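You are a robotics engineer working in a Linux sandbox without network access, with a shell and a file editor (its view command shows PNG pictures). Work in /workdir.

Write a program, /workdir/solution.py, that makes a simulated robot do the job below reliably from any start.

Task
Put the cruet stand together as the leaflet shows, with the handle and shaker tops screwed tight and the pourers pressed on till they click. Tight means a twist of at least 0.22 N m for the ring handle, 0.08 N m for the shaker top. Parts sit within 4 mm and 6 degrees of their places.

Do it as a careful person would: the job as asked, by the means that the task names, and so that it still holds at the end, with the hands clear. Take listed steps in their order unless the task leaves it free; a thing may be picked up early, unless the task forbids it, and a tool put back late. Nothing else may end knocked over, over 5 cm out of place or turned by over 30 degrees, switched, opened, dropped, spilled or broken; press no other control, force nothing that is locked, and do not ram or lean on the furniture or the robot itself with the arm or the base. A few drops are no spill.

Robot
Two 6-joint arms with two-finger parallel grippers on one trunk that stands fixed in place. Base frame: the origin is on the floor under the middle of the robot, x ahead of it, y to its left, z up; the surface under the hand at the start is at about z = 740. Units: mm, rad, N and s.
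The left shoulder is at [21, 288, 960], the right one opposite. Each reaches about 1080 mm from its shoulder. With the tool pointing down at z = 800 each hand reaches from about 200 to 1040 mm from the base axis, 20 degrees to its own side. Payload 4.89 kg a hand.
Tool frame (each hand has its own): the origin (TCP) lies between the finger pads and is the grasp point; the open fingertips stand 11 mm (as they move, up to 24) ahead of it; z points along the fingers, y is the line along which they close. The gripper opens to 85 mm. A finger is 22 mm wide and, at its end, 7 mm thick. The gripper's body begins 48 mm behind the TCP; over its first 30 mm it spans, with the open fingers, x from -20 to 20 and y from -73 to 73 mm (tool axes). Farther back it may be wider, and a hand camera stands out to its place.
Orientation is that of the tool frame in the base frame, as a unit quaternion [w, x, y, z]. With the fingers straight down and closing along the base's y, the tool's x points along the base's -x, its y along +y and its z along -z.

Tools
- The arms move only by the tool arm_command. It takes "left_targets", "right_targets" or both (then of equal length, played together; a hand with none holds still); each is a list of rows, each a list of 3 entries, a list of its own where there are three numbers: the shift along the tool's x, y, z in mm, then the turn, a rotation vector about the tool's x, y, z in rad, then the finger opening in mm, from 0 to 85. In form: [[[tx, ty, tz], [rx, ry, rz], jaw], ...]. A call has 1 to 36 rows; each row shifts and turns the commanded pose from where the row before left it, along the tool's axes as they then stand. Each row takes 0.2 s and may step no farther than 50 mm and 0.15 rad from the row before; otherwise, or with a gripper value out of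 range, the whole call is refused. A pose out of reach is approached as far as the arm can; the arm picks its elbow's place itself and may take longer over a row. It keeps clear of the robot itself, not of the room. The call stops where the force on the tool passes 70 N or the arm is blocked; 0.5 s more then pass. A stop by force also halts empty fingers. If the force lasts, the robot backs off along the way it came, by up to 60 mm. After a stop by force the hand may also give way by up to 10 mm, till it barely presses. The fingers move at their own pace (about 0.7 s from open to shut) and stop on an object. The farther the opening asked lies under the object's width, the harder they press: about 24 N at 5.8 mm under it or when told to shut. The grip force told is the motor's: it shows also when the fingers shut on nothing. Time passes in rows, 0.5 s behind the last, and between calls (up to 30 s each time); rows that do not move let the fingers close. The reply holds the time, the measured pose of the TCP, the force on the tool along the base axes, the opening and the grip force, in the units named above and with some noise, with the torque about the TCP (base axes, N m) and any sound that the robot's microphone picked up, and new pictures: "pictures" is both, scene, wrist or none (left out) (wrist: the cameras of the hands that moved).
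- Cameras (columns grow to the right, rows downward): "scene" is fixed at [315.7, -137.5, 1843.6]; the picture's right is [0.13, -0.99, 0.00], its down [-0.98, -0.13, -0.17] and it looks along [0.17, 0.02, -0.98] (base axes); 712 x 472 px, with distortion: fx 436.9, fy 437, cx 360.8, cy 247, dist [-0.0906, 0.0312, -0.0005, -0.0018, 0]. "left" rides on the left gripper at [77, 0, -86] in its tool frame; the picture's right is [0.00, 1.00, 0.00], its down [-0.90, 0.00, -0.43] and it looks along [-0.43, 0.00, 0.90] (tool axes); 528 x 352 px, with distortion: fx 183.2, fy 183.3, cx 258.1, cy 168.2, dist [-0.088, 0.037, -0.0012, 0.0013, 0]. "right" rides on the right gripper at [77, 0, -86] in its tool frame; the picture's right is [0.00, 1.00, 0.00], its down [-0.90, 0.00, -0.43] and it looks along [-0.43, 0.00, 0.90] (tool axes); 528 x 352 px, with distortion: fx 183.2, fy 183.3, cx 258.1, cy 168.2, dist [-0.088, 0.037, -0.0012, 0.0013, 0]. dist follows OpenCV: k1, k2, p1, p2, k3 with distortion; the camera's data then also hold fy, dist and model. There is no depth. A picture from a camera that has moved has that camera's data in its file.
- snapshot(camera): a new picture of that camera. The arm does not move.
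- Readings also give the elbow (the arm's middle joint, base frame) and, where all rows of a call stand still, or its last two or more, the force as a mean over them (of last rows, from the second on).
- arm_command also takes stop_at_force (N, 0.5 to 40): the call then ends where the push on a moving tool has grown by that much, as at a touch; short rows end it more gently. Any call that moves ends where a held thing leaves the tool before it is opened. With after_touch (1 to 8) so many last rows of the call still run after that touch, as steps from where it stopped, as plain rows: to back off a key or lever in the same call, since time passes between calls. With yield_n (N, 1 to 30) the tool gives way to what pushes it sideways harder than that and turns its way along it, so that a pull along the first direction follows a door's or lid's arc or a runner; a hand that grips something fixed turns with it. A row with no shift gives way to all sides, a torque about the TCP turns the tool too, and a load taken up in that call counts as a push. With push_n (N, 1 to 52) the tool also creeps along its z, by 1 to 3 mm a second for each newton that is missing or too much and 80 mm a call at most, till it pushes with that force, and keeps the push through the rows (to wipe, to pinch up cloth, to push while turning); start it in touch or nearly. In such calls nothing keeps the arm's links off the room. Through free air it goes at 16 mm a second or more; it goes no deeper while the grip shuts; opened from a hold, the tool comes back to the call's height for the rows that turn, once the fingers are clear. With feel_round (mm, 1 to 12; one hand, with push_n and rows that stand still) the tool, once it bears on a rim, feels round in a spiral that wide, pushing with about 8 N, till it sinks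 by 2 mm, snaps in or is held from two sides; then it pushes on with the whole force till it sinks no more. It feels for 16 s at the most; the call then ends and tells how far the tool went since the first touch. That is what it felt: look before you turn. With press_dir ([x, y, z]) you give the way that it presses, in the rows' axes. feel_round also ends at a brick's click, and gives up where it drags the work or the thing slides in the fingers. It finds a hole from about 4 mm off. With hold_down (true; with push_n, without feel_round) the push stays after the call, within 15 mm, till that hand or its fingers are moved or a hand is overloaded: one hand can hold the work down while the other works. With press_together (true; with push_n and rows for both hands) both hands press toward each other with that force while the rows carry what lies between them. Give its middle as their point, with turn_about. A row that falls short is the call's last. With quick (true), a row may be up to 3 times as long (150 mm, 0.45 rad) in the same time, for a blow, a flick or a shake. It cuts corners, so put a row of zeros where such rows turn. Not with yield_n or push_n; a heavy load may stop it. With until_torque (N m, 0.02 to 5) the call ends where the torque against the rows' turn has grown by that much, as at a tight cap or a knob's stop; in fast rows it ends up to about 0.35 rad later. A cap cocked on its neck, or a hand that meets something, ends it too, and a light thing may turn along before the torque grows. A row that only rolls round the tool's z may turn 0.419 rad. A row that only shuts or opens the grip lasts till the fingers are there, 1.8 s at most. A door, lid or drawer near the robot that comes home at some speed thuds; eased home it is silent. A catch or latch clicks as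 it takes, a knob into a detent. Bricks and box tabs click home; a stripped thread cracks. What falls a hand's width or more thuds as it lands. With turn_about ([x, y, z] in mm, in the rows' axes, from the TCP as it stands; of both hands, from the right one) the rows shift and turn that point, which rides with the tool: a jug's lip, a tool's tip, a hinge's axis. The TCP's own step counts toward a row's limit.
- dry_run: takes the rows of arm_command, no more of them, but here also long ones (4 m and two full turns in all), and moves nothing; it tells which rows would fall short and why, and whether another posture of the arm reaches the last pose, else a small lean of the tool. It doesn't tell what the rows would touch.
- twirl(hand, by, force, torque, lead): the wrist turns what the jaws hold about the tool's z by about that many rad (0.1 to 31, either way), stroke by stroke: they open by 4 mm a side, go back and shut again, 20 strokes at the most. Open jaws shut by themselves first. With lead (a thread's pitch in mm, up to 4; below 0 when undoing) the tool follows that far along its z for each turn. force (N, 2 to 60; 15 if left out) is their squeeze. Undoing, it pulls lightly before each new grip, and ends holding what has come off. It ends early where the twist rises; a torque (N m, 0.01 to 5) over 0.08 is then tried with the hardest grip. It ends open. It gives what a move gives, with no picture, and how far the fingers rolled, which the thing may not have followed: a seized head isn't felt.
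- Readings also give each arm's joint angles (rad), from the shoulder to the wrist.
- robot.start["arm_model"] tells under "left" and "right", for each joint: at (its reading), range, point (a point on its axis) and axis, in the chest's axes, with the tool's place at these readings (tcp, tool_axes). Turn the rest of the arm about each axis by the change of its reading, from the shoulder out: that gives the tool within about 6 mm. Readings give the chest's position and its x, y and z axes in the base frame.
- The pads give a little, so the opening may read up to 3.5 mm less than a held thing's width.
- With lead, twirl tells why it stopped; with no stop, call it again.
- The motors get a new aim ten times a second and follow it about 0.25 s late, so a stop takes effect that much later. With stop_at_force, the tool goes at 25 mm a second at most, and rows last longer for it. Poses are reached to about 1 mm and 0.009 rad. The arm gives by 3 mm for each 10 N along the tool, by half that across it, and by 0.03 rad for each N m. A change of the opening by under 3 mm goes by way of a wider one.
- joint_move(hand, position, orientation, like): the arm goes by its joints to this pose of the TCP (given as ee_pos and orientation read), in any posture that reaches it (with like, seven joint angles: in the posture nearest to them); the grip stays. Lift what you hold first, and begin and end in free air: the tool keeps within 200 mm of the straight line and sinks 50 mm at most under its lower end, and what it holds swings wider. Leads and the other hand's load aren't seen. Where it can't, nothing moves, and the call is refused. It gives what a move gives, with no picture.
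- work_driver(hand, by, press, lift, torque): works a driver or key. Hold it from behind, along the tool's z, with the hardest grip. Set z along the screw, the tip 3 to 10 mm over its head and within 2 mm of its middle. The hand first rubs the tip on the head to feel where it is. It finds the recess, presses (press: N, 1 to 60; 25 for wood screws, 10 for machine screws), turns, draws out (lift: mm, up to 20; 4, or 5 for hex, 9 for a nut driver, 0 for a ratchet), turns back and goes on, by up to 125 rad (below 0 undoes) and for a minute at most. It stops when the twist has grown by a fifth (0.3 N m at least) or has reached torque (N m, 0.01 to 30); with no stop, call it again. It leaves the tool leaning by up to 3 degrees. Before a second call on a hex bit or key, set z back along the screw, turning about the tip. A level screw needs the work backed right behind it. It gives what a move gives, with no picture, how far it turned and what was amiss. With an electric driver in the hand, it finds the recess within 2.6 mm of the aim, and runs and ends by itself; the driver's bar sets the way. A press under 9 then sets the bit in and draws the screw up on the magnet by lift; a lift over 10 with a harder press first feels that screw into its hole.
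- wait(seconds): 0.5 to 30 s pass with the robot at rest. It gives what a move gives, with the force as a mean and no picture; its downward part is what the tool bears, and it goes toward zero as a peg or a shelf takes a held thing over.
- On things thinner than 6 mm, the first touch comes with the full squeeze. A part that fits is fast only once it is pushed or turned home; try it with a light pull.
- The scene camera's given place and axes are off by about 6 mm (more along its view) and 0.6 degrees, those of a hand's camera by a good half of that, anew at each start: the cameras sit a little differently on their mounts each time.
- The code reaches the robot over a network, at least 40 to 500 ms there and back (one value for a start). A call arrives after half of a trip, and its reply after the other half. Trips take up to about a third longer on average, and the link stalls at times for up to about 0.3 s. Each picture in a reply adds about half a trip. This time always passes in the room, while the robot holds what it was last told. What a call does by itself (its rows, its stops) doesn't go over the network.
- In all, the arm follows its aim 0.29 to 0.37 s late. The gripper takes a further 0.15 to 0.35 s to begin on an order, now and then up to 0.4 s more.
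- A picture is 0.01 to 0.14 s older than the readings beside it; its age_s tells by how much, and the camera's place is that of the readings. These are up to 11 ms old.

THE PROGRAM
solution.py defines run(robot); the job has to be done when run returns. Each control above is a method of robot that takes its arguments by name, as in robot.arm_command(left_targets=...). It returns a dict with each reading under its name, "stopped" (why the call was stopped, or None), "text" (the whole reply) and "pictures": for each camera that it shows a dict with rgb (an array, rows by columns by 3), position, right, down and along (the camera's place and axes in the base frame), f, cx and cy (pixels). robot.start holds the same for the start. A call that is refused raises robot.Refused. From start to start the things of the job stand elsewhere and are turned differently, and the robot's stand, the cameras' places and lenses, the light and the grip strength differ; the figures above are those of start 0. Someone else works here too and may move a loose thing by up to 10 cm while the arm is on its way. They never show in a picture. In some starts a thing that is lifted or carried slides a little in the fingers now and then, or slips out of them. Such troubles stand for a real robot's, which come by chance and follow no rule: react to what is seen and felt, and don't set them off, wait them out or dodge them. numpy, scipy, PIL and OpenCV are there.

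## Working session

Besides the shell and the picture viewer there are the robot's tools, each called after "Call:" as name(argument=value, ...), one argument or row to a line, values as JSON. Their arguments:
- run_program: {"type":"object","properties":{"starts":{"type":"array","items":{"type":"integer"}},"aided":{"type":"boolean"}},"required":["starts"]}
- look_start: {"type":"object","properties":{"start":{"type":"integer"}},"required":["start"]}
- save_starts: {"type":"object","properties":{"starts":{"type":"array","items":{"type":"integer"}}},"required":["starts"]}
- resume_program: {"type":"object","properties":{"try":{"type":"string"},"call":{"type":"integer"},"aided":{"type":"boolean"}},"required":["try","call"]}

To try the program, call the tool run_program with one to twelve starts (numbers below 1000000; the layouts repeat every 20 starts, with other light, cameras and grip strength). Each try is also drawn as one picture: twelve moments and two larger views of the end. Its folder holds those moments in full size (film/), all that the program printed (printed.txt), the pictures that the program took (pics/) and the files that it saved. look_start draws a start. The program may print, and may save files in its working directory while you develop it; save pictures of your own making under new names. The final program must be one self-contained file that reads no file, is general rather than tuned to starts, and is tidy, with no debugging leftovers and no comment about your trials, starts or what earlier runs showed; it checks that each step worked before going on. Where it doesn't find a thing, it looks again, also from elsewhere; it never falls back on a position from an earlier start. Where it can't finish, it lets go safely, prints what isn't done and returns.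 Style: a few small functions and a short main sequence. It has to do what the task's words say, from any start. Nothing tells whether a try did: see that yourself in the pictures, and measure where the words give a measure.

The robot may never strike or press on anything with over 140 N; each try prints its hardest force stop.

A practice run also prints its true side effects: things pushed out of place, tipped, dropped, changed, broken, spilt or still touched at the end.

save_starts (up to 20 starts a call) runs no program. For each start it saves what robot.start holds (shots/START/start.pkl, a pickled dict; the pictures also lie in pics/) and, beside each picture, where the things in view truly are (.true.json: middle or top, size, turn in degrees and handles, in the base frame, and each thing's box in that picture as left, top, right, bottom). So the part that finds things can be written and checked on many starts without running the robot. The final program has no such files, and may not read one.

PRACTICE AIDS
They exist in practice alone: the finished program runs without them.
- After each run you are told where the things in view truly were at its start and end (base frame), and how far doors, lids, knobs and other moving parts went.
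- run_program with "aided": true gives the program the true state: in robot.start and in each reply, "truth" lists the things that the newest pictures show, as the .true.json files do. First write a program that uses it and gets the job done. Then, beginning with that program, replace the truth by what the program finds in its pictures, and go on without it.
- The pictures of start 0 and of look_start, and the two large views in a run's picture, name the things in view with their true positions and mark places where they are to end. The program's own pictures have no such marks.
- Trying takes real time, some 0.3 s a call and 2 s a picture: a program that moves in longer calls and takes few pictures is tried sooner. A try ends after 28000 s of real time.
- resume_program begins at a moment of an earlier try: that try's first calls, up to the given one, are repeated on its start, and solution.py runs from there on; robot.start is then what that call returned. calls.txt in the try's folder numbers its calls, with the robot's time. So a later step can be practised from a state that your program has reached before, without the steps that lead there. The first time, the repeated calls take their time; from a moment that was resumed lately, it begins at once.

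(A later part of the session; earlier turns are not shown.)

```bash
cd /workdir && cat src/60_hand.py src/70_room.py
```

```text
# ----------------------------------------------------------------------------------------------- moving

CRUISE = 165
STILL = [0.0, 0.0, 0.0]


class Hand:
    """One arm with its gripper and camera."""

    def __init__(self, robot, side):
        self.robot, self.side, self.sign = robot, side, 1 if side == "left" else -1
        self.jaw, self.gain, self.shyness, self.heard = 85.0, 1.0, 0.0, ""
        self.part = self.plan = None
        self.take(robot.start)
        camera = robot.start["pictures"][side]
        self.mount = inverse(self.T) @ pose(camera["position"], np.c_[camera["right"], camera["down"], camera["along"]])

    def take(self, reply):
        w, *xyz = reply[self.side + "_orientation"]
        self.T = pose(reply[self.side + "_ee_pos"], Rotation.from_quat([*xyz, w]).as_matrix())
        self.opening, self.moment = reply[self.side + "_opening"], np.array(reply[self.side + "_moment"])
        self.force = np.array(reply.get(self.side + "_mean force", reply[self.side + "_force"]))
        self.picture = reply["pictures"].get(self.side)
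        self.heard += "".join(line for line in reply["text"].splitlines() if "heard" in line)

    @property
    def roll(self):
        return roll_of(self.T, self.sign)

    def holds(self):
        return self.part is not None and abs(self.opening - self.plan.grip.width) < 5

    def send(self, rows, **options):
        """Plays rows of (shift, turn). Gives True where a limit that was asked for ended them."""
        for first in range(0, len(rows), 36):
            targets = [[list(shift), list(roll), self.jaw] for shift, roll in rows[first:first + 36]]
            reply = self.robot.arm_command(**{self.side + "_targets": targets}, **options)
            self.take(reply)
            why = reply["stopped"]
            if why and ("asked" in why or "feel_round" in options and "limit" not in why and self.holds()):
                return True
            if why and ("left the tool" not in why or self.part):
                raise Trouble(f"the {self.side} hand was stopped: {why}")
        return False

    def pause(self, rows=1, **options):
        return self.send([(STILL, STILL)] * rows, **options)

    def set_jaw(self, opening):
        self.jaw = float(opening)
        self.pause(2)

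    def move(self, *goals, step=40, **options):
        poses = [self.T]
        for goal in goals:
            poses += path(poses[-1], goal, self.sign, step) + [goal] * (len(goals) > 1)
        steps = [inverse(a) @ b for a, b in zip(poses, poses[1:])]
        return self.send([(D[:3, 3], turn_vector(D[:3, :3])) for D in steps], **options)

    def settle(self, goal, within=0.8):
        """Takes out what the arm missed a pose by. It overshoots small steps, so they are made short."""
        for _ in range(3):
            miss = inverse(self.T) @ goal
            shift, roll = miss[:3, 3], turn_vector(miss[:3, :3])
            if length(shift) > 15:
                raise Trouble(f"the {self.side} hand does not reach its place")
            if length(shift * [1, 1, 0.7]) < within and length(roll) < within / 60:
                return
            self.send([(shift - unit(shift) * min(0.6, length(shift) / 3), roll * 0.5 * (length(roll) > 0.008))])

    def twist(self, angle, step, **options):
        count = int(abs(angle) / step) + 1
        return self.send([(STILL, Z * angle / count)] * count, **options)

    def view(self):
        self.pause(pictures="wrist")
        return View(self.picture, self.T, self.opening, self.mount, self.gain)

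    def balls(self, T):
        """The balls of hand, arm and load at a pose, or None where it is out of reach."""
        balls = placed_balls(T, max(self.jaw, self.opening), self.sign)
        if balls is None or self.part is None:
            return balls
        load = apply(T @ inverse(self.plan.hold), self.part.shape.points[::4])
        return np.vstack([balls, np.c_[load, np.full(len(load), 2)]])

    def lifted(self, T, height):
        """The pose over T with hand and load at a height, drawn toward the shoulder where it is out of reach."""
        low = np.vstack(hand_balls(round(self.opening)))[:, :3]
        if self.part:
            low = np.vstack([low, apply(inverse(self.plan.hold), self.part.shape.points)])
        T = shifted(T, Z * max(0, TABLE + height - apply(T, low)[:, 2].min()))
        inward = unit((shoulder(self.sign) - T[:3, 3]) * [1, 1, 0])
        for back in range(0, 150, 15):
            if arm_balls(shifted(T, inward * back), self.sign) is not None:
                return shifted(T, inward * back)
        return T

    def way_clear(self, A, B, things, margin):
        if length((A - B)[:2, 3]) < 3 and angle_between(A, B) < 0.03:
            return True
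        balls = [self.balls(T) for T in path(A, B, self.sign, 25)]
        return all(b is not None for b in balls) and least_gaps(things, np.vstack(balls)).min() > margin

    def travel(self, goal, things, within=1.5):
        """Goes up, across and down to a pose, as low as is safe."""
        for height, detour in product(range(CRUISE, 400, 35), (False, True)):
            a, b = self.lifted(self.T, height), self.lifted(goal, height)
            via = [self.lifted(aimed([560, (a[1, 3] + b[1, 3]) / 2, a[2, 3]], -Z, 0, self.sign), height)] * detour
            corners = [self.T, a, *via, b, goal]
            margins = [0] + [8] * (1 + detour) + [0]
            if all(self.way_clear(A, B, things, m) for A, B, m in zip(corners, corners[1:], margins)):
                self.move(*corners[1:])
                return self.settle(goal, within)
        raise Trouble(f"there is no free way for the {self.side} hand")


# --------------------------------------------------------------------------------------------- the room

@dataclass(eq=False)
class Part(Thing):
    """A part with its place in the stand, the height at which it first meets the stand when lowered,
    what guides it there, and how far it has then still to be screwed down."""
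    place: tuple = (0, 0, 0)
    entry: float = 0.0
    guide: str = None
    thread: float = 0.0
    seated: bool = False
    tight: bool = False
    tried: tuple = ()

    @property
    def done(self):
        return self.seated and (self.tight or not self.thread)

    def miss(self, off):
        """How far an offset from its place counts; a part may stand high on its thread till it is tight."""
        return length(off - Z * np.clip(off[2], 0, self.thread * (not self.tight)))


def leaflet_parts():
    """The parts in the order of the leaflet's steps."""
    def part(name, shape, colour, *rest):
        return Part(name, shape, colour, None, (), *rest)

    return [
        part("left coaster", COASTER, "cork", (-CRUET_X, BACK_Y, DECK), 23),
        part("right coaster", COASTER, "cork", (CRUET_X, BACK_Y, DECK), 23),
        part("gallery", GALLERY, "steel", (0, 0, SHELF), 153),
        part("stem", STEM, "walnut", (0, BACK_Y, 58), 153),
        part("ring handle", HANDLE, "steel", (0, BACK_Y, 143), 153, None, 4),
        part("pot", POT, "yellow", (0, POT_Y, DECK), 56, "gallery"),
        part("liner", LINER, "blue", (0, POT_Y, 25), 74, "pot"),
        part("lid", LID, "yellow", (0, POT_Y, 81), 89, "liner"),
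        part("salt shaker", SHAKER, "white", (-SHAKER_X, SHAKER_Y, DECK), 56, "gallery"),
        part("pepper shaker", SHAKER, "black", (SHAKER_X, SHAKER_Y, DECK), 56, "gallery"),
        part("salt top", TOP, "steel", (-SHAKER_X, SHAKER_Y, 82), 90, "salt shaker", 5),
        part("pepper top", TOP, "steel", (SHAKER_X, SHAKER_Y, 82), 90, "pepper shaker", 5),
        part("green cruet", CRUET, "green", (-CRUET_X, BACK_Y, 29), 56, "gallery"),
        part("red cruet", CRUET, "red", (CRUET_X, BACK_Y, 29), 56, "gallery"),
        part("green pourer", POURER, "green", (-CRUET_X, BACK_Y, 121), 131, "green cruet"),
        part("red pourer", POURER, "red", (CRUET_X, BACK_Y, 121), 131, "red cruet")]


# First looks of each hand: x, distance from the middle toward its own side, turn outward and pitch in degrees.
SURVEY = [(460, 400, 0, -10), (460, 130, 0, -10), (620, 130, 20, -10), (620, 400, 0, -10), (780, 380, 40, 5),
          (780, 200, 0, 5), (740, 130, 70, 20), (740, 20, -40, 10), (720, 60, 0, 40)]
# Large and boldly coloured things are looked for first, so that their edges do not mislead later.
SEARCH_ORDER = [BASE, BOARD, GALLERY, CRUET, POT, LINER, SHAKER, LID, POURER, STEM, HANDLE, TOP, COASTER]
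STILL_THERE, FOUND, SURE = 0.4, 0.55, 0.8


class Room:
    """The hands, and what is known of the things."""

    def __init__(self, robot):
        self.hands = [Hand(robot, side) for side in ("left", "right")]
        self.base, self.boards = Thing("base", BASE, "marble"), [Thing("board", BOARD, "slate") for _ in range(2)]
        self.parts = {part.name: part for part in leaflet_parts()}
        self.leaflet, self.walls = Thing("leaflet", None), []
        self.area = np.array([[250.0, -570], [1000, 620]])
        self.active = self.measured_by = None

    def things(self, *but):
        but += tuple(hand.part for hand in self.hands)
        return [thing for thing in (self.leaflet, *self.boards, self.base, *self.parts.values())
                if thing.T is not None and thing not in but]

    def obstacles(self, *but):
        return self.walls + self.things(*but)

    def loose(self, *but):
        return [thing for thing in self.things(*but) if isinstance(thing, Part) and not thing.seated]

    def seat(self, part):
        """Where a part is to end, centred on what guides it."""
        T = self.base.T @ pose(part.place)
        if part.guide:
            guide = self.parts[part.guide]
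            T[:2, 3] = apply(guide.T, np.subtract(part.place, guide.place))[:2]
        return T

    def in_place(self, part):
        return bool(part.miss((part.T - self.seat(part))[:3, 3]) < 3 and lean_of(part.T) < 0.06)

    def exposed(self):
        """The seated parts that nothing holds, so that a falling thing may knock them out of place."""
        return [part for part in self.parts.values() if part.seated
                and (part.shape is LID or part.shape is COASTER and not self.parts["gallery"].seated)]

    def put(self, thing, T):
        """Notes a new pose; the seated parts go with the base."""
        for part in self.parts.values():
            if part.seated and thing is self.base:
                part.T = T @ inverse(thing.T) @ part.T
        thing.T = T

    def park(self, hand):
        y = np.clip(self.area[1, 1] - 230, 380, 520) if hand.sign > 0 else -480
        hand.travel(pose([420, y, 1090], DOWN), self.obstacles(), 10)

    def use(self, hand):
        """Gets the other hand out of the way."""
        if self.active not in (None, hand):
            self.park(self.active)
        self.active = hand
        for each in self.hands:
            each.shyness = 0.2 * (each is not hand)

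    def nearest_hand(self, point):
        return min(self.hands, key=lambda hand: length(point - shoulder(hand.sign)) + 300 * hand.shyness)

    def look(self, hand, point, roll, height=80, target=None):
        """A view of a point from as near as is safe, with about a given roll of the wrist."""
        self.use(hand)
        hand.jaw = hand.jaw if hand.part else 85.0
        inward, options = unit((shoulder(hand.sign) - point) * [1, 1, 0]), []
        for up, back, more in product(range(0, 240, 30), range(0, 200, 45), (0, -0.5, 0.5, -1, 1)):
            T = aimed(point + Z * (height + up) + inward * back, -Z, roll + more, hand.sign)
            x, y, z = apply(inverse(T), point) - hand.mount[:3, 3]
            if -0.1 * z < -x < z and abs(y) < z:
                sight = np.linspace(point, apply(T, hand.mount[:3, 3]), 50)
                hidden = target is not None and clearance(self.things(target), sight, 1.0).min() < 0
                options.append((up + 0.8 * back + 50 * abs(more) + 120 * hidden, T))
        for _, T in sorted(options, key=lambda option: option[0]):
            balls = hand.balls(T)
            if balls is not None and least_gaps(self.obstacles(), balls).min() > 14 \
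                    and risk(T, 25, hand.sign, self.obstacles()) < np.inf:
                hand.travel(T, self.obstacles(), 10)
                return hand.view()
        raise Trouble("there is no place to look from")

    def look_at_ends(self, hand, part):
        """Slanting views of the two ends of a part that lies."""
        views = []
        for along in np.outer([1, -1], unit(part.T[:3, 2] * (X + Y))):
            point = part.middle + along * (part.shape.height / 2 + 35)
            facing = pose(point, np.c_[along, np.cross(along, Z), -Z])
            with suppress(Trouble):
                views.append(self.look(hand, point, roll_of(facing, hand.sign)))
        return views

    def first_looks(self, hand):
        """Flies a hand over its half of the table and calibrates its camera; gives the views and feature points."""
        self.use(hand)
        views = []
        for x, out, yaw, pitch in SURVEY:
            axes = turn(-Z * hand.sign * yaw * DEG) @ turn(-Y * pitch * DEG) @ DOWN
            hand.move(pose([x, 60 + hand.sign * out, 965], axes))
            views.append(hand.view())
        hand.move(pose([620, 60 + hand.sign * 150, 1010], DOWN))
        hand.mount, points = calibrate(views, hand.mount)
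        hand.gain = colour_gain([View(view.picture, view.tool, view.opening, hand.mount) for view in views])
        return [View(view.picture, view.tool, view.opening, hand.mount, hand.gain) for view in views], points

    def survey(self):
        """Finds the table, the walls beside and behind it, the leaflet and all the things."""
        for hand in self.hands:
            hand.move(pose([420, hand.sign * 400, 1090], DOWN))
        self.walls = [Thing("trunk", Shape(Slab((380, 380, 1600), 150)), T=np.eye(4))]
        views, points = zip(*map(self.first_looks, self.hands))
        self.map_out(sum(views, []), np.vstack(points))
        if self.missing():
            self.find(self.missing(), sum(views, []) + self.look_all_over(), self.area)
        if self.base.T is None:
            raise Trouble("the base is not to be seen")

    def map_out(self, views, points):
        self.leaflet, self.area = find_leaflet(points), find_table(views)
        middle, size = self.area.mean(0), self.area[1] - self.area[0]
        self.walls += [Thing("table", Shape(Slab((*size + 10, 40))), "wood", pose([*middle, TABLE - 40])),
                       Thing("wall", Shape(Slab((2000, 200, 2000))), T=pose([800, self.area[1, 1] + 108, 0])),
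                       Thing("wall", Shape(Slab((200, 2000, 2000))), T=pose([self.area[1, 0] + 108, 0, 0]))]
        self.find(self.missing(), views, self.area)

    def missing(self):
        return [thing for thing in (self.base, *self.boards, *self.parts.values()) if thing.T is None]

    def look_all_over(self):
        low, high = self.area[0] + 170, self.area[1] - 170
        views = []
        for row, y in enumerate(np.linspace(high[1], low[1], 4)):
            for x, roll in zip(np.linspace(low[0], high[0], 3)[::(-1) ** row], (1.2, 0, -1.2)):
                point = np.array([x, y, TABLE])
                with suppress(Trouble):
                    views.append(self.look(self.nearest_hand(point), point, roll, 230))
        return views

    def find(self, wanted, views, area, levels=(TABLE,)):
        """Searches the views for the wanted things; True where all were found. Others keep the pose they had.
        Small things of which the views are not sure wait till the rest have been placed."""
        area = np.clip(area, self.area[0] + 18, self.area[1] - 18)
        fields, lost = {view: view.field for view in views}, sorted(wanted, key=lambda t: SEARCH_ORDER.index(t.shape))
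        explain(fields, self.things(*lost))
        queue = [(thing, SURE if thing.shape.girth < 50 and thing is not lost[-1] else FOUND) for thing in lost]
        for thing, least in queue:
            worth, T = 0.0, None
            for level in levels:
                if worth < SURE:
                    found = search(thing, views, self.things(*lost), fields, area, level)
                    worth, T = found if found[0] > worth else (worth, T)
            if worth > least:
                self.put(thing, self.rested(thing, T, nearest_views(views, apply(T, thing.shape.middle), 5)))
                lost.remove(thing)
                explain(fields, [thing])
            elif least > FOUND:
                queue.append((thing, FOUND))
        return not lost

    def find_again(self, thing):
        """Looks for a thing round the place where it last was, and then all over the table."""
        if thing.T is not None:
            point = np.array([*thing.middle[:2], TABLE])
            hand = self.active if self.active.part else self.nearest_hand(point)
            views = [self.look(hand, point, roll, 200) for roll in (-2.1, 0, 2.1)]
            if self.review(views, point, 350, thing):
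                return
        if not self.review(self.look_all_over(), np.array([*self.area.mean(0), TABLE]), 900, thing):
            raise Trouble(f"the {thing.name} is not to be found")

    def review(self, views, point, radius, wanted=None):
        """Checks the things round a point and searches for those that have moved; True where the wanted is found."""
        lost, before = [wanted] * (wanted is not None), wanted and wanted.T
        for thing in [self.base, *self.loose()]:
            near = nearest_views(views, thing.middle, 3)
            if thing is not wanted and near and length(thing.middle - point) < radius:
                worth, count = merit(thing, thing.T, near, self.things(thing))
                if count > 50 and worth < STILL_THERE and not self.confirm(thing, near):
                    lost.append(thing)
        if self.base in lost:
            self.measured_by = None
        if lost:
            levels = TABLE + np.unique([0, DECK, SHELF, wanted.place[2]] if isinstance(wanted, Part) else [0])
            self.find(lost, views, point[:2] + np.array([[-1], [1]]) * (radius + 110), levels)
        return wanted is not None and wanted.T is not before

    def rested(self, thing, T, views):
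        """Puts a fitted pose the right way round, straight where it nearly is, and on what lies just under it."""
        T = right_way_round(thing, T, views, self.things(thing))
        if thing.shape is GALLERY:
            flat = laid_flat(GALLERY, T, [board for board in self.boards if board.T is not None])
            return flat if length(apply(flat, GALLERY.points) - apply(T, GALLERY.points)).mean() < 3.5 else T
        if lean_of(T) < 0.11:
            T = fit(thing.shape, upright(T, thing.shape.middle), views, self.things(thing), (2, 2, 2, 0, 0, 0.02),
                    (1.3, 1, 0.7))
        elif thing.shape is HANDLE and lean_of(T) > 1:
            T = T @ spin(np.arctan(-T[2, 0] / T[2, 1]))
            T = fit(HANDLE, T, views, self.things(thing), (3, 3, 3, 0.03, 0.1, 0.01), frame=T)
        ground = [other for other in self.obstacles(thing)
                  if other.colour == "wood" or other.shape is BOARD is not thing.shape]
        gap = clearance(ground, apply(T, thing.shape.points)).min()
        return shifted(T, -Z * gap) if gap < 4.5 else T

    def confirm(self, thing, views):
        """Fits a thing to fresh views; False where they, or the last of them, do not show it near its pose."""
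        others = self.things(thing)
        slack = (4, 4, 0.5, 0, 0, 0.05) if thing is self.base else (4, 4, 3, 0.1, 0.1, 0.05)
        T = fit(thing.shape, thing.T, views, others, slack)
        latest, count = merit(thing, T, views[-1:], others)
        if merit(thing, T, views, others)[0] < STILL_THERE or count > 40 and latest < 0.8 * STILL_THERE:
            return False
        self.put(thing, self.rested(thing, T, views))
        return True

    def make_sure(self, part, views):
        """Confirms a part in close views; where they leave a doubt, it is searched for in them afresh."""
        if self.confirm(part, views) and merit(part, part.T, views, self.things(part))[0] > SURE:
            return True
        return self.find([part], views, part.middle[:2] + np.array([[-45], [45]])) \
            or part.shape is COASTER and self.confirm(part, views)

    def measure_stand(self, hand, fresh=()):
        """Measures the stand and the seated parts from two sides; gives the fresh parts that are not in place."""
        for _ in range(3):
            views = [self.look(hand, apply(self.base.T, DECK * Z), roll, 140)
                     for roll in sorted((-1.5, 1.5), key=lambda roll: abs(roll - hand.roll))]
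            if self.confirm(self.base, views):
                break
            self.find_again(self.base)
        else:
            raise Trouble("the base is not to be seen")
        self.measured_by = hand
        seen = fit(BASE, self.base.T, views, self.things(self.base), (2, 2, 3, 0, 0, 0.01), (1.3, 1))
        guides = [part.guide for part in self.parts.values() if not part.seated]
        watched = [part for part in self.parts.values() if part in fresh or part.seated and part.name in guides]
        return [part for part in watched if not self.seen_in_place(part, views, seen) and part in fresh]

    def seen_in_place(self, part, views, base):
        """Whether the views show a part in its place on the base, as they show that; notes its play."""
        others, T = self.things(part), part.T
        if part.shape is HANDLE:
            T = max((T @ spin(a) for a in np.arange(18) * np.pi / 18), key=lambda T: merit(part, T, views, others)[0])
        slack = (3, 3, 3, 0, 0, 0.05 if part.shape is HANDLE else 0.01)
        T = fit(part.shape, T, views, others, slack, (4, 3, 2, 1.3, 1))
        if part.miss(apply(inverse(base), T[:3, 3]) - part.place) > 3.8 \
                or merit(part, T, views, others)[0] < 0.8 * STILL_THERE:
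            return False
        seat = self.seat(part)[:3, 3]
        play = (T[:3, 3] - seat) * (X + Y)
        part.T = pose(seat + play * np.interp(length(play), [1.2, 3], [0.8, 0]), T[:3, :3])
        return True

    def free_spots(self, part):
        """Flat, free places to stand a part on, the handiest first and well apart."""
        grid = floor_grid(self.area[0] + 110, self.area[1] - 110, 20, TABLE).reshape(-1, 3)
        t, radius = np.arange(16) * np.pi / 8, max(part.shape.girth, part.shape.height / 2)
        rim = grid[:, None] + np.c_[np.cos(t), np.sin(t), 0 * t] * (radius + 12) + 4 * Z
        on = clearance([board for board in self.boards if board.T is not None], rim) < 0
        grid[on.all(1), 2] += MAT
        others = [thing for thing in self.things(part) if thing.shape is not BOARD]
        room = clearance(others, grid + 10 * Z, 200.0) - radius
        cost = 0.3 * length(grid - part.middle) + length(grid - [560, self.base.T[1, 3], TABLE]) \
            - 4 * np.minimum(room, 90)
        cost[(on.any(1) & ~on.all(1)) | (room < 30)] = np.inf
        while np.isfinite(cost.min()):
            spot = grid[cost.argmin()]
            cost[length(grid - spot) < 110] = np.inf
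            yield pose(spot)
```

```bash
cd /workdir && cat src/80_job.py
```

```text
# --------------------------------------------------------------------------------- picking and placing

def pick_up(room, part, plan):
    """Looks at a part from two sides and lifts it; False where it no longer lies as planned."""
    hand, planned = plan.hand, part.T @ plan.hold
    roll, rise = roll_of(planned, hand.sign), rise_clear(part, part.T, plan.hold)
    views = room.look_at_ends(hand, part) if 1 < lean_of(part.T) < 2.5 else []
    views.append(room.look(hand, part.middle, roll - np.copysign(1.5, roll), 80, part))
    hand.jaw = float(plan.opening)
    hand.travel(shifted(planned, Z * rise), room.obstacles(), 3)
    views.append(hand.view())
    if not room.make_sure(part, views):
        print(f"The {part.name} is not where it was seen; looking for it.")
        part.refuted += (part.middle,)
        room.find_again(part)
        return False
    room.review(views, part.middle, 200)
    T = part.T @ plan.hold
    if length((T - planned)[:3, 3]) > 12 or angle_between(T, planned) > 0.25 \
            or risk(T, plan.opening, hand.sign, room.obstacles(), rise) == np.inf:
        return False
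    part.tried += (plan,)
    hand.settle(shifted(T, Z * rise), 1.2)
    if hand.move(T, step=4, stop_at_force=8):
        raise Trouble(f"the fingers met something on their way to the {part.name}")
    hand.settle(T, 1)
    hand.set_jaw(0)
    if abs(hand.opening - plan.grip.width) > 4:
        raise Trouble(f"the fingers closed to {hand.opening:.0f} mm on the {part.name}")
    miss = inverse(T) @ hand.T
    plan.hold = plan.hold @ pose(miss[:3, 3] * (X + Z), turn(turn_vector(miss[:3, :3]) * Y))
    hand.part, hand.plan = part, plan
    hand.move(shifted(hand.T, Z * rise), step=12)
    return True


def check_hold(hand, views):
    """Notes where the views agree that the held part has slid along its axis or swung between the fingers."""
    part, believed = hand.part, inverse(hand.plan.hold)
    if not hand.holds():
        raise Trouble(f"the {part.name} has left the fingers")
    views = [View(view.picture, np.eye(4), view.opening, hand.mount, hand.gain) for view in views]
    pads = pose(Z * 14, np.c_[np.cross(Y, believed[:3, 2]), Y, believed[:3, 2]])
    T = fit(part.shape, believed, views, (), (0.15, 0.3, 4, 0.002, 0.05, 0.002), (5, 3, 2, 1.3, 1), pads)
    gains = [merit(part, T, [view], ())[0] - merit(part, believed, [view], ())[0] for view in views]
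    slid = length(apply(T, part.shape.points) - apply(believed, part.shape.points)).mean()
    if slid > 2 and min(gains) > 0.12 and np.mean(gains) > 0.24:
        print(f"The {part.name} has slid in the fingers.")
        hand.plan.hold = inverse(T)


def tool_at(hand, seat, height=0.0):
    """The pose of the tool when its part is at a height over a seat."""
    return seat @ pose(Z * height) @ spin(hand.plan.twist) @ hand.plan.attitude @ hand.plan.hold


def lower(hand, seat):
    """Lowers the held part by feel to its seat or its thread, feeling round where it lands on a rim."""
    part, up, high = hand.part, seat[:3, 2], np.inf
    goal, near = tool_at(hand, seat, part.thread), np.clip((part.entry - part.place[2]) / 3, 2, 5)
    for attempt in range(7):
        hand.move(shifted(goal, -4 * up), step=1.5, stop_at_force=10 if attempt else 6)
        before, high = high, (hand.T - goal)[:3, 3] @ up
        if high > 2 and before - high < 1:
            if high < near:
                return
            hand.pause(2, push_n=8, feel_round=4, press_dir=list(-up @ hand.T[:3, :3]))
            high = (hand.T - goal)[:3, 3] @ up
            goal = shifted(hand.T, -high * up)
        if high < 2:
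            return
    raise Trouble(f"the {part.name} does not go down to its place")


def let_go(hand, seat):
    """Opens the fingers and lifts them off the part."""
    part, plan = hand.part, hand.plan
    part.T, hand.part = standing(hand.T @ inverse(plan.attitude @ plan.hold), seat[:3, 3]) @ plan.attitude, None
    hand.set_jaw(plan.grip.width + 9)
    hand.move(shifted(hand.T, Z * rise_clear(part, part.T, plan.hold)), step=12)


def set_down(room, hand, spot):
    hand.travel(tool_at(hand, spot, 90), room.obstacles(), 10)
    views = [hand.view()]
    hand.move(tool_at(hand, spot, 25), step=12)
    check_hold(hand, views + [hand.view()])
    hand.move(tool_at(hand, spot, 15))
    hand.move(tool_at(hand, spot, -6), step=1.5, stop_at_force=4)
    hand.part.tried = ()
    let_go(hand, spot)


def set_aside(room, part):
    """Stands a part on a free spot, or else lays it there; False where no hand can get at it."""
    ways = (False, True) if lean_of(part.T) > 1 and part.shape in SIDE_GRIPS else (False,)
    for lay, spot in product(ways, islice(room.free_spots(part), 4)):
        grips = GRIPS[part.shape] + (SIDE_GRIPS[part.shape] if lay else [])
        plan = plan_move(part, spot, room.hands, room.obstacles(part), 40, grips, lay)
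        if plan:
            print(f"{'Laying' if lay else 'Standing'} the {part.name} on a free spot.")
            if pick_up(room, part, plan):
                set_down(room, plan.hand, spot)
            return True
    return False


def resting_on(room, part):
    """A loose part that leans on a part or lies over it, if there is one."""
    above = (part.points[::3] + Z * np.arange(6, 100, 6)[:, None, None]).reshape(-1, 3)
    for other in room.loose(part):
        leans = 0.15 < lean_of(other.T) < 1.2 and other.middle[2] > part.middle[2] - 5 \
            and other.shape.height > 2 * other.shape.girth and clearance([other], part.points).min() < 3
        if leans or clearance([other], above).min() < -1:
            return other
    return None


def put_in(room, part, plan):
    """Carries the held part over its place, makes sure of the stand and the hold, and lowers it."""
    hand, entry = plan.hand, part.entry - part.place[2]
    screwing = part.thread and plan.grip.straight
    if screwing:
        first, last = free_rolls(room, hand, part, plan.hold, plan.grip.width + 9)
        plan.twist += roll_of(tool_at(hand, room.seat(part)), hand.sign) - first
    for _ in range(2):
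        hand.travel(hand.lifted(tool_at(hand, room.seat(part), entry + 40), CRUISE), room.obstacles(), 4)
        views = [hand.view()]
        if merit(room.base, room.base.T, views, room.things(room.base))[0] > STILL_THERE:
            break
        room.measure_stand(hand)
    seat = room.seat(part)
    hand.travel(tool_at(hand, seat, entry + 25), room.obstacles(), 4)
    check_hold(hand, views + [hand.view()])
    if hand.move(tool_at(hand, seat, entry + 5), step=4, stop_at_force=8):
        raise Trouble(f"the {part.name} met something over its place")
    hand.settle(tool_at(hand, seat, entry + 5))
    hand.heard = ""
    lower(hand, seat)
    if screwing:
        hand.twist(last - hand.roll, 0.14, push_n=5)
    if part.shape is POURER:
        press_pourer(hand)
    let_go(hand, seat)


# ------------------------------------------------------------------------------------------ fastening

def free_rolls(room, hand, part, hold, opening):
    """The longest range of the wrist's roll, up to half a turn, over which the hand is free at a part's place."""
    T, things = room.seat(part) @ hold, room.obstacles(part, room.parts.get(part.guide))
    best, first = (0.0, 0.0), None
    for roll in np.arange(-2.6, 2.61, 0.1):
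        balls = placed_balls(rolled(T, roll, hand.sign), opening, hand.sign, 10)
        if balls is None or least_gaps(things, balls).min() < 2.5:
            first = None
            continue
        first = roll if first is None else first
        if min(roll - first, np.pi) > best[1] - best[0]:
            best = (first, min(roll, first + np.pi))
    if best[1] - best[0] < 0.6:
        raise Trouble(f"there is no room to turn the {part.name}")
    return best


def reach_round(room, hand, T, opening):
    """Opens the fingers and takes them to a pose round a part on the stand."""
    if length((T - hand.T)[:3, 3]) > 10:
        hand.travel(shifted(T, Z * 40), room.obstacles())
        hand.set_jaw(opening)
        if hand.move(T, step=4, stop_at_force=8):
            raise Trouble("the fingers met something on their way down")
    else:
        hand.set_jaw(opening)
        hand.twist(roll_of(T, hand.sign) - hand.roll, 0.3)
    hand.settle(T, 1)


def close_on(hand, width, jaw=0):
    hand.set_jaw(jaw)
    if abs(hand.opening - max(width, jaw)) > 4.5:
        raise Trouble(f"the fingers closed to {hand.opening:.0f} mm instead of {width}")


def twist_reaches(hand, torque):
    """Turns on in small steps; True once the twist has stayed over a torque."""
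    felt = [0.0, 0.0]
    while hand.roll < 2.75 and len(felt) < 22:
        hand.twist(0.035, 1)
        felt.append(hand.moment[2])
        if np.mean(felt[-3:]) > torque or min(felt[-2:]) > torque + 0.04:
            return True
        if len(felt) > 7 and np.mean(felt[-5:]) < 0.05:
            break
    return False


def screw_handle(room, hand, part):
    """Turns the ring between the fingers like a key, half a turn at a time, and grips it to make it tight."""
    flat = grip_at(pose(Z * 30), 6, 0, 6)
    for stroke in range(16):
        T = part.T @ flat
        reach_round(room, hand, rolled(T, (roll_of(T, hand.sign) + 2.2) % np.pi - 2.2, hand.sign), 58)
        close_on(hand, 6, 8 if stroke else 0)
        tight = hand.twist(2.0 - hand.roll, 0.14, until_torque=0.12, **({} if stroke else {"push_n": 4}))
        if tight:
            hand.set_jaw(0)
            tight = twist_reaches(hand, 0.29)
        part.T = standing(hand.T @ inverse(flat), part.T[:3, 3])
        if tight:
            hand.set_jaw(30)
            return hand.move(shifted(hand.T, Z * 50), step=12)
    raise Trouble("the ring handle does not get tight")


def screw_top(room, hand, part):
    """Runs a top down its thread. The shaker then turns along, so the last turn is made pressing it on the base."""
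    around = grip_at(pose(Z * 9), 35, 0, 4.5)
    first, last = free_rolls(room, hand, part, around, 44)
    for _ in range(int(11 / (last - first)) + 1):
        reach_round(room, hand, rolled(room.seat(part) @ around, first, hand.sign), 44)
        close_on(hand, 35)
        hand.twist(last - hand.roll, 0.14, push_n=7)
    hand.set_jaw(44)
    for _ in range(4):
        if press_and_turn(room, hand, part, 0.1):
            return
    raise Trouble(f"the {part.name} does not get tight")


def press_and_turn(room, hand, part, torque):
    """Presses the fingertips on a top's dome and turns; True once the twist has stayed over a torque."""
    dome = grip_at(pose(Z * 13), 22, 0, 0)
    T, felt = room.seat(part) @ dome, []
    first, last = free_rolls(room, hand, part, dome, 26)
    hand.move(shifted(hand.T, Z * (T[2, 3] + 12 - hand.T[2, 3])), step=12)
    hand.jaw = 22.0
    over = rolled(shifted(T, Z * 12), first, hand.sign)
    hand.move(over)
    hand.settle(over)
    hand.move(over @ pose(Z * 16), step=0.8, stop_at_force=4)
    for push in (15, 25, 25, 32) + (37,) * 8:
        back = (np.r_[(T - hand.T)[:2, 3], 0] @ hand.T[:3, :3], swing(hand.T[:3, 2], T[:3, 2]) @ hand.T[:3, :3])
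        hand.send([back] + [(STILL, Z * min(0.045, (last - first) / 50) * (push > 20))] * 5, push_n=push)
        felt += [hand.moment[2]] * (push > 30)
        tight = len(felt) > 3 and np.mean(felt[-5:]) > torque
        if tight or hand.opening > 28 or hand.roll > last - 0.22:
            break
    hand.move(shifted(hand.T, Z * 15), step=4)
    hand.move(shifted(hand.T, Z * 20))
    return tight


def press_pourer(hand):
    """Pushes the held pourer till it clicks."""
    for push in (6, 10, 14):
        if "snap" in hand.heard or "click" in hand.heard:
            return
        hand.pause(5, push_n=push, press_dir=list(-Z @ hand.T[:3, :3]))
    if "snap" not in hand.heard and "click" not in hand.heard:
        raise Trouble(f"the {hand.part.name} does not click")


# ---------------------------------------------------------------------------------------------- the job

def plan_step(room, part):
    """The plan that takes a part straight to its place, or None after something was moved to make that possible."""
    if part.T is None:
        room.find_again(part)
    blocker = resting_on(room, part)
    if blocker and set_aside(room, blocker):
        return None
    if lean_of(part.T) < 0.18 or part.shape is HANDLE:
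        grips = [grip for grip in GRIPS[part.shape] if grip.straight or part.shape is not TOP]
        plan = plan_move(part, room.seat(part), room.hands, room.obstacles(part), part.entry - part.place[2] + 15,
                         grips, free=part.shape is not GALLERY)
        if plan:
            return plan
    gaps = {other: clearance([other], part.points).min() for other in room.loose(part)}
    for each in [part] + [other for other in sorted(gaps, key=gaps.get) if gaps[other] < 45]:
        if set_aside(room, each):
            return None
    raise Trouble(f"no hand can get at the {part.name}")


def locate(room, part):
    """Finds a part that has gone astray; it may have come to rest in its place."""
    part.seated = False
    room.find_again(part)
    part.seated = room.in_place(part) and (part.tight or part.shape is not POURER)
    part.tight &= part.seated


def verify(room, parts):
    """Measures the stand and looks for those of the parts that are not seen in their places."""
    for part in room.measure_stand(room.active, parts):
        print(f"The {part.name} is not seen in its place; looking for it.")
        locate(room, part)


def bring(room, part):
    """One attempt to bring a part to its place."""
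    plan = plan_step(room, part)
    if plan and room.measured_by is not plan.hand:
        room.measure_stand(plan.hand)
    if plan and pick_up(room, part, plan):
        put_in(room, part, plan)
        part.seated, part.tight = True, part.shape is POURER
        verify(room, [part])


def fasten(room, part):
    (screw_handle if part.shape is HANDLE else screw_top)(room, room.active, part)
    part.tight = True
    if room.measure_stand(room.active, [part]):
        part.tight = False
        raise Trouble(f"the {part.name} is tight but not down in its place")


def free_hand(room):
    """Sets down what the hand holds, or opens it and lifts it; gives the part that it has lost, if any."""
    hand = room.active
    hand.pause()
    if hand.holds():
        hand.move(shifted(hand.T, Z * 20), step=5)
        for spot in islice(room.free_spots(hand.part), 12):
            cost, hand.plan.twist = best_twist(hand.plan, spot, room.obstacles(), 40)
            if cost < np.inf:
                return set_down(room, hand, spot)
        raise Trouble(f"there is no place to set the {hand.part.name} down")
    lost, hand.part = hand.part, None
    if lost:
        lost.T = pose([*hand.T[:2, 3], TABLE])
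    hand.set_jaw(min(85, hand.opening + 9))
    hand.move(shifted(hand.T, Z * 30), step=8)
    return lost


def recover(room, part):
    """Frees the hand after trouble, finds the part again and checks the stand."""
    lost, room.measured_by = free_hand(room), None
    if lost or not part.seated:
        locate(room, lost or part)
    verify(room, room.exposed() + [part] * part.seated)


def to_do(room):
    return [part for part in room.parts.values() if not part.done]


def assemble(room):
    """Works on the first part that is not done, and tries again after trouble."""
    attempts, troubled = Counter(), None
    while to_do(room):
        part = to_do(room)[0]
        attempts[part] += 1
        if attempts[part] > 16:
            raise Trouble(f"the {part.name} could not be put in place")
        try:
            if troubled:
                recover(room, troubled)
                troubled = None
            else:
                (fasten if part.seated else bring)(room, part)
        except Trouble as trouble:
            print(f"Trouble: {trouble}.")
            troubled = troubled or part
            attempts[part, str(trouble)] += 1
            if attempts[part, str(trouble)] > 3:
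                raise
        if part.done:
            print(f"The {part.name} is in place.")


def run(robot):
    room = Room(robot)
    try:
        room.survey()
        assemble(room)
    except (Trouble, robot.Refused) as trouble:
        print(f"Giving up: {trouble}. Not done:", ", ".join(part.name for part in to_do(room)))
        with suppress(Trouble, robot.Refused):
            free_hand(room)
    with suppress(Trouble):
        room.park(room.active)
```

```bash
cd /workdir && cat dev/tools.py dev/dbg.py dev/rec.py dev/ed.py tmp/r2.py tmp/par.sh tmp/tr.sh
```

```text
import sys, glob, pickle, json, time, os
sys.path.insert(0,'/workdir/dev'); sys.path.insert(0,'/workdir/tmp')
from sheet import sheet, up
from tr import truth
for _f in sorted(glob.glob('/workdir/src/*.py')): exec(compile(open(_f).read(),_f,'exec'))
np.set_printoptions(precision=2, suppress=True, linewidth=200)
def loadlog(run):
    L=pickle.load(open(glob.glob(f'/workdir/runs/{run}/log.pkl')[0],'rb'))
    return [x[2] if isinstance(x,tuple) else x for x in L]
def toolpose(r,s):
    q=r[s+'_orientation']; return pose(r[s+'_ee_pos'],Rotation.from_quat([*q[1:],q[0]]).as_matrix())
_a=np.arctan2(.4305,.9026)
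NOM=pose([77,0,-86],np.array([[0,1,0],[-np.cos(_a),0,-np.sin(_a)],[-np.sin(_a),0,np.cos(_a)]]).T)
def logviews(run,mounts=None):
    V=[]
    for i,r in enumerate(loadlog(run)):
        if 'left_orientation' in r: last=r
        for s in ('left','right'):
            if s in r.get('pictures',{}):
                v=View(r['pictures'][s],toolpose(last,s),last[s+'_opening'],NOM if mounts is None else mounts[s]); v.side=s; v.i=i; V.append(v)
    return V
X0={'left':[-1.299,3.571,1.893,-0.13,0.075,0.073],'right':[0.039,3.841,-4.305,0.095,0.002,-0.165]}
M0={s:NOM@pose(x[:3],turn(np.array(x[3:])*DEG)) for s,x in X0.items()}
def overlay(v,shape,T,others=(),size=300,pad=1.25,more=(),gamma=.75):
    c=apply(T,shape.middle); uv=v.project(c); r=max(12,shape.reach*pad/v.pixel_size(c)*1.1); f=size/2/r
    A=np.array([[f,0,size/2-f*uv[0]],[0,f,size/2-f*uv[1]]])
    im=cv2.warpAffine(np.ascontiguousarray(v.rgb),A,(size,size),flags=cv2.INTER_CUBIC); im=(255*(im/255.)**gamma).astype(np.uint8)
    for k,(sh,t) in enumerate([(shape,T),*more]):
        P,_=seen_edges(sh,t,v,others)
        for p in v.project(P)*f+A[:,2]: cv2.circle(im,(int(p[0]*16),int(p[1]*16)),14,[(255,0,255),(0,255,255)][k>0],-1,cv2.LINE_AA,4)
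    return im
SH={'marble cruet base':BASE,'ring gallery':GALLERY,'wooden stem':STEM,'cork coaster':COASTER,'green oil cruet':CRUET,'red vinegar cruet':CRUET,'white salt shaker':SHAKER,'black pepper shaker':SHAKER,'yellow mustard pot':POT,'blue pot liner':LINER,'yellow pot lid':LID,'ring handle':HANDLE,'green pourer':POURER,'red pourer':POURER,'shaker top':TOP}
def truepose(t):
    sh=SH[t['name']]; R=turn(Z*t['yaw']*DEG)
    return pose(np.array(t['centre'])-R@sh.middle,R)
def survey(n):
    C=pickle.load(open('/workdir/tmp/cal.pkl','rb'))[n]
    V=logviews(f'004_start{n}',{s:C[s][0] for s in C}); G={s:colour_gain([v for v in V if v.side==s]) for s in C}; out=[]
    for v in V: w=View(v.picture,v.tool,v.opening,C[v.side][0],G[v.side]); w.side=v.side; out.append(w)
    return out
def crop(v,c,r,size=260):
    c=np.array(c,float); uv=v.project(c); f=size/2/(r/v.pixel_size(c)); A=np.array([[f,0,size/2-f*uv[0]],[0,f,size/2-f*uv[1]]])
    return cv2.warpAffine(np.ascontiguousarray(v.rgb),A,(size,size),flags=cv2.INTER_CUBIC)[::-1,::-1]
def nearest(V,c,k):
    c=np.array(c,float); return sorted([v for v in V if v.shows(c[None])[0]],key=lambda v:length(v.eye-c))[:k]
def rawlog(run): return pickle.load(open(f'/workdir/runs/{run}/log.pkl','rb'))
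def dump(run): return pickle.load(open(f'/workdir/runs/{run}/dump.pkl','rb'))
def calls(run,a,b,L=None):
    L=L or rawlog(run)
    for i in range(a,b+1):
        n,kw,r=L[i]; s='left' if 'left_targets' in kw else 'right'; rows=kw[s+'_targets']
        o={k:(np.round(v,1).tolist() if k=='press_dir' else v) for k,v in kw.items() if 'targets' not in k}
        print(i,s[0],len(rows),'j%.0f'%rows[-1][2],o or '',r[s+'_ee_pos'],'roll %.2f'%roll_of(toolpose(r,s),1 if s=='left' else -1),'F',r[s+'_force'],'M',r[s+'_moment'],'o',r[s+'_opening'],(r['stopped'] or '')[28:80].replace('the commanded pose',''),*[l for l in r['text'].splitlines() if 'heard' in l])
def runview(run,i,L=None,D=None):
    L=L or rawlog(run); st=next(iter((D or dump(run))['states'].values())); r=L[i][2]
    s=[k for k in ('left','right') if k in r['pictures']][0]; m,g,_=st['hands'][s=='right']
    v=View(r['pictures'][s],toolpose(r,s),r[s+'_opening'],np.array(m),np.array(g)); v.truth=r.get('truth'); v.side=s; return v
def runsurvey(run,L=None,D=None):
    L=L or rawlog(run); D=D or dump(run); n=min(D['states']); return [runview(run,k,L,D) for k in range(1,n+1) if L[k][2]['pictures']]
def stateroom(run,call=None,L=None,D=None):
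    L=L or rawlog(run); D=D or dump(run); st=D['states'][max(k for k in D['states'] if k<=call) if call else min(D['states'])]
    room=Room(type('F',(),dict(start=L[0][2]))()); room.leaflet=Thing("leaflet", Shape(Slab((st['leaflet'][1], 320, 120), 1, (0, 145, -118))), T=np.array(st['leaflet'][0])); room.area=np.array(st['area'])
    middle, size = room.area.mean(0), room.area[1] - room.area[0]
    room.walls=[Thing("trunk", Shape(Slab((380, 380, 1600), 150)), T=np.eye(4)),Thing("table", Shape(Slab((*size + 10, 40))), "wood", pose([*middle, TABLE - 40])),
                       Thing("wall", Shape(Slab((2000, 200, 2000))), T=pose([800, room.area[1, 1] + 108, 0])),Thing("wall", Shape(Slab((200, 2000, 2000))), T=pose([room.area[1, 0] + 108, 0, 0]))]
    for t,T in zip((room.base,*room.boards,*room.parts.values()),st['T']): t.T=None if T is None else np.array(T)
    for p,s in zip(room.parts.values(),st['seated']): p.seated=s
    return room


# ---- development only: trace to debug.txt and keep the room's state at each step
import builtins as _bi, time as _tm
DUMP = {'states': {}, 'fits': []}
_dbg = open('debug.txt', 'w')
def _n(): return len(REC.log) - 1
def note(*a):
    _bi.print('[%d %.0fs]' % (_n(), REC.log[-1][2].get('time', 0)), *a, file=_dbg); _dbg.flush()
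def print(*a):
    note(*a)
    if 'dev time cap' in str(a[0]): raise SystemError('dev time cap')
    if 'is in place' not in str(a[0]): _bi.print('[%d]' % _n(), *a)
def _f(v, d=1): return np.round(np.array(v, float), d).tolist()
def _all(room): return (room.base, *room.boards, *room.parts.values())
def _state(room):
    return dict(T=[None if t.T is None else t.T.tolist() for t in _all(room)], seated=[p.seated for p in room.parts.values()],
                hands=[(h.mount.tolist(), np.array(h.gain).tolist(), h.jaw) for h in room.hands], area=room.area.tolist(),
                leaflet=(room.leaflet.T.tolist(), float(room.leaflet.shape.half[0] * 2)),
                active=room.active.side, measured=room.measured_by and room.measured_by.side)
def _load(room, st):
    for t, T in zip(_all(room), st['T']): t.T = None if T is None else np.array(T)
    for p, s in zip(room.parts.values(), st['seated']): p.seated, p.tight = s, s and p.name != st['at']
    for h, (m, g, j) in zip(room.hands, st['hands']): h.mount, h.gain, h.jaw = np.array(m), np.array(g), j
    side = {h.side: h for h in room.hands}
    room.active, room.measured_by = side[st['active']], side.get(st['measured'])
    room.walls = [Thing("trunk", Shape(Slab((380, 380, 1600), 150)), T=np.eye(4))]
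    g = globals(); a, b = g['find_leaflet'], g['find_table']
    g['find_leaflet'] = lambda p: Thing("leaflet", Shape(Slab((st['leaflet'][1], 320, 120), 1, (0, 145, -118))), T=np.array(st['leaflet'][0]))
    g['find_table'] = lambda v: np.array(st['area']); room.find = lambda *a: True
    room.map_out([], None); del room.find
    g['find_leaflet'], g['find_table'] = a, b
def _truth(thing):
    for _, _, r in REC.log[::-1][:12]:
        ts = [t for t in r.get('truth') or [] if 'centre' in t] if not isinstance(r.get('truth'), dict) else r['truth'].get('things', [])
        ts = [t for t in ts if length(np.array(t['centre']) - thing.middle) < 12]
        if ts:
            t = min(ts, key=lambda t: length(np.array(t['centre']) - thing.middle))
            return 'err %s tilt %s' % (_f(thing.middle - t['centre']), t['tilt'])
    return ''
def _wrap(owner, name, before=None, after=None):
    old = owner[name] if isinstance(owner, dict) else getattr(owner, name)
    def new(*a, **k):
        if before: before(*a, **k)
        t0 = _tm.process_time(); r = old(*a, **k)
        if after: after(r, *a, **k)
        if _tm.process_time() - t0 > 20 and name not in ('bring', 'fasten', 'survey'): note(name, 'cpu %.0f' % (_tm.process_time() - t0))
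        return r
    owner.__setitem__(name, new) if isinstance(owner, dict) else setattr(owner, name, new)
_G = globals()
_T0 = _tm.time()
def _snap(room, part):
    if _tm.time() - _T0 > 2300: raise Trouble('dev time cap')
    DUMP['states'][_n()] = dict(_state(room), at=part.name); note('--', part.name, 'seated' * part.seated)
_wrap(_G, 'bring', _snap); _wrap(_G, 'fasten', _snap)
def _plan(room, part, p):
    note('pick', part.name, _f(part.middle), 'lean %.0f' % (lean_of(part.T) / DEG), p.hand.side, 'tilt %.0f w%d/%d' % (np.degrees(np.arccos(min(1, -p.hold[2, 2]))), p.grip.width, p.opening))
_wrap(_G, 'pick_up', _plan, lambda r, room, part, p: note('  picked', r, 'opening', p.hand.opening))
def _conf(r, room, thing, views):
    note('  confirm', thing.name, r, _f(thing.middle), 'lean %.1f' % (lean_of(thing.T) / DEG), 'merit', [_f(merit(thing, thing.T, [v], room.things(thing)), 2) for v in views], _truth(thing))
    DUMP['fits'].append((_n(), thing.name, thing.T))
_wrap(Room, 'confirm', None, _conf)
_wrap(Room, 'find', None, lambda r, room, wanted, *a: note('  find', r, [(t.name, None if t.T is None else (_f(t.middle, 0), round(lean_of(t.T) / DEG))) for t in wanted]))
def _ms(r, room, hand, fresh=()):
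    for p in fresh: note('  stand', p.name, 'off', _f(apply(inverse(room.base.T), p.T[:3, 3]) - p.place), 'amiss' * (p in r), _truth(p))
_wrap(Room, 'measure_stand', None, _ms)
_wrap(_G, 'lower', None, lambda r, hand, seat: note('  lowered', _f((hand.T - tool_at(hand, seat, hand.part.thread))[:3, 3]), 'F', _f(hand.force)))
def _held(tag):
    def f(*a):
        hand = a[-2]; t = Thing(hand.part.name, hand.part.shape, T=hand.T @ inverse(hand.plan.hold))
        DUMP['fits'].append((_n(), tag + ' ' + t.name, t.T))
        if tag == 'before' or not np.allclose(t.T, DUMP['fits'][-2][2]): note('  ' + tag, _truth(t), 'lean %.1f' % (lean_of(t.T) / DEG))
    return f
_wrap(_G, 'check_hold', _held('before'), _held('held'))
_wrap(_G, 'twist_reaches', None, lambda r, hand, t: note('  twist', r, _f(hand.moment, 2)))
_wrap(_G, 'press_and_turn', None, lambda r, *a: note('  press_and_turn', r, [x[2][a[1].side + '_moment'][2] for x in REC.log[-10:-2]]))
_wrap(_G, 'free_rolls', None, lambda r, *a: note('  rolls', _f(r)))
if 'STATE' in _G:
    Room.survey = lambda room: _load(room, STATE)
    _hi = Hand.__init__
    def _init(s, robot, side):
        robot.start['pictures'].setdefault(side, dict(position=[0, 0, 0], right=X, down=Y, along=Z)); _hi(s, robot, side)
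    Hand.__init__ = _init


# ---- development only: record every reply
import pickle as _pk, time as _tm, traceback as _tb
class _Rec:
    def __init__(s, robot):
        s._r = robot; s.start = robot.start; s.Refused = robot.Refused; s.log = [('start', {}, robot.start)]
    def __getattr__(s, name):
        f = getattr(s._r, name)
        def g(**kw):
            r = f(**kw); s.log.append((name, kw, r)); return r
        return g
_run = run
def run(robot):
    rec = _Rec(robot); t0 = _tm.time(); globals()['REC'] = rec
    try:
        _run(rec)
    finally:
        _pk.dump(rec.log, open('log.pkl', 'wb')); _pk.dump(globals().get('DUMP'), open('dump.pkl', 'wb'))
        print('real %.0f s, cpu %.0f s, %d calls' % (_tm.time() - t0, _tm.process_time(), len(rec.log)))
def sub(f,a,b):
    s=open(f).read(); assert s.count(a)==1,(f,a,s.count(a)); open(f,'w').write(s.replace(a,b))
def cut(f,a,b,new):
    s=open(f).read(); i=s.index(a); j=s.index(b,i) if b else len(s); open(f,'w').write(s[:i]+new+s[j:])
exec(open('/workdir/dev/tools.py').read())
KIND={'base':'marble cruet base','gallery':'ring gallery','stem':'wooden stem','coaster':'cork coaster','green cruet':'green oil cruet','red cruet':'red vinegar cruet','salt shaker':'white salt shaker','pepper shaker':'black pepper shaker','pot':'yellow mustard pot','liner':'blue pot liner','lid':'yellow pot lid','top':'shaker top'}
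def kind(n): return KIND.get(n) or KIND.get(n.split()[-1]) or n
_s=search; W={}
def search(thing,*a):
    r=_s(thing,*a); W[thing.name]=r[0]; return r
def judge(room,L,n):
    tr={}
    for x in L[:n+1]:
        for t in x[2].get('truth') or []: tr[t['name'],tuple(t['centre'])]=t
    out=[]
    for t in (room.base,*room.parts.values()):
        if t.T is None: out.append(f'MISSING {t.name} {W.get(t.name,0):.2f}'); continue
        c=[u for u in tr.values() if u['name']==kind(t.name)]
        if not c: out.append(f'no truth {t.name}'); continue
        u=min(c,key=lambda u:length(t.middle-u['centre'])); e=length(t.middle-u['centre']); dl=lean_of(t.T)/DEG-u['tilt']
        if t.shape is TOP and min(length(room.parts[n].middle-u['centre']) for n in ('salt top','pepper top') if room.parts[n].T is not None)<min(e,4.5) and W.get(t.name,1)>.85: continue
        if t.shape is GALLERY and (u['tilt'] or lean_of(t.T)>.01): out.append(f'gallery lean {lean_of(t.T)/DEG:.1f}/{u["tilt"]} dz {t.middle[2]-u["centre"][2]:.1f}')
        if e>4.5 or abs(dl)>7 and not (t.shape in (STEM,COASTER) and abs(180-lean_of(t.T)/DEG-u['tilt'])<7): out.append(f'BAD {t.name} {t.middle.round()} lean {lean_of(t.T)/DEG:.0f} true {u["centre"]} {u["tilt"]} w {W.get(t.name,0):.2f}')
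        elif W.get(t.name,1)<.72: out.append(f'{t.name} {W[t.name]:.2f}')
    out+=[f'board {t.T is not None}' for t in room.boards if t.T is None]
    return out
if __name__=='__main__':
  for run in sys.argv[1].split(','):
    t0=time.time(); L=rawlog(run); D=dump(run); V=runsurvey(run,L,D)[:18]; room=stateroom(run,None,L,D)
    for t in (room.base,*room.boards,*room.parts.values()): t.T=None
    room.find(room.missing(),V,room.area)
    print(run,'%.0f s'%(time.time()-t0),judge(room,L,41),flush=True)
    pickle.dump([t.T for t in (room.base,*room.boards,*room.parts.values())],open(f'tmp/T_{run}.pkl','wb'))
#!/bin/bash
# par.sh script a b : two runs side by side
export OMP_NUM_THREADS=1 OPENBLAS_NUM_THREADS=1
python3 $1 $2 ${@:4} > tmp/oa.txt 2>&1 & python3 $1 $3 ${@:4} > tmp/ob.txt 2>&1; wait; cat tmp/oa.txt tmp/ob.txt
#!/bin/bash
# tr.sh RUN FROM TO
awk -v a=$2 -v b=$3 '{n=substr($1,2)+0; if(n>=a&&n<=b) print}' runs/$1/debug.txt | grep -v "is in place\|rolls\|\] -- " | sed 's/ [0-9]*s\]/]/; s/, /,/g; s/\.0\([],]\)/\1/g' | cut -c1-${4:-170}
```

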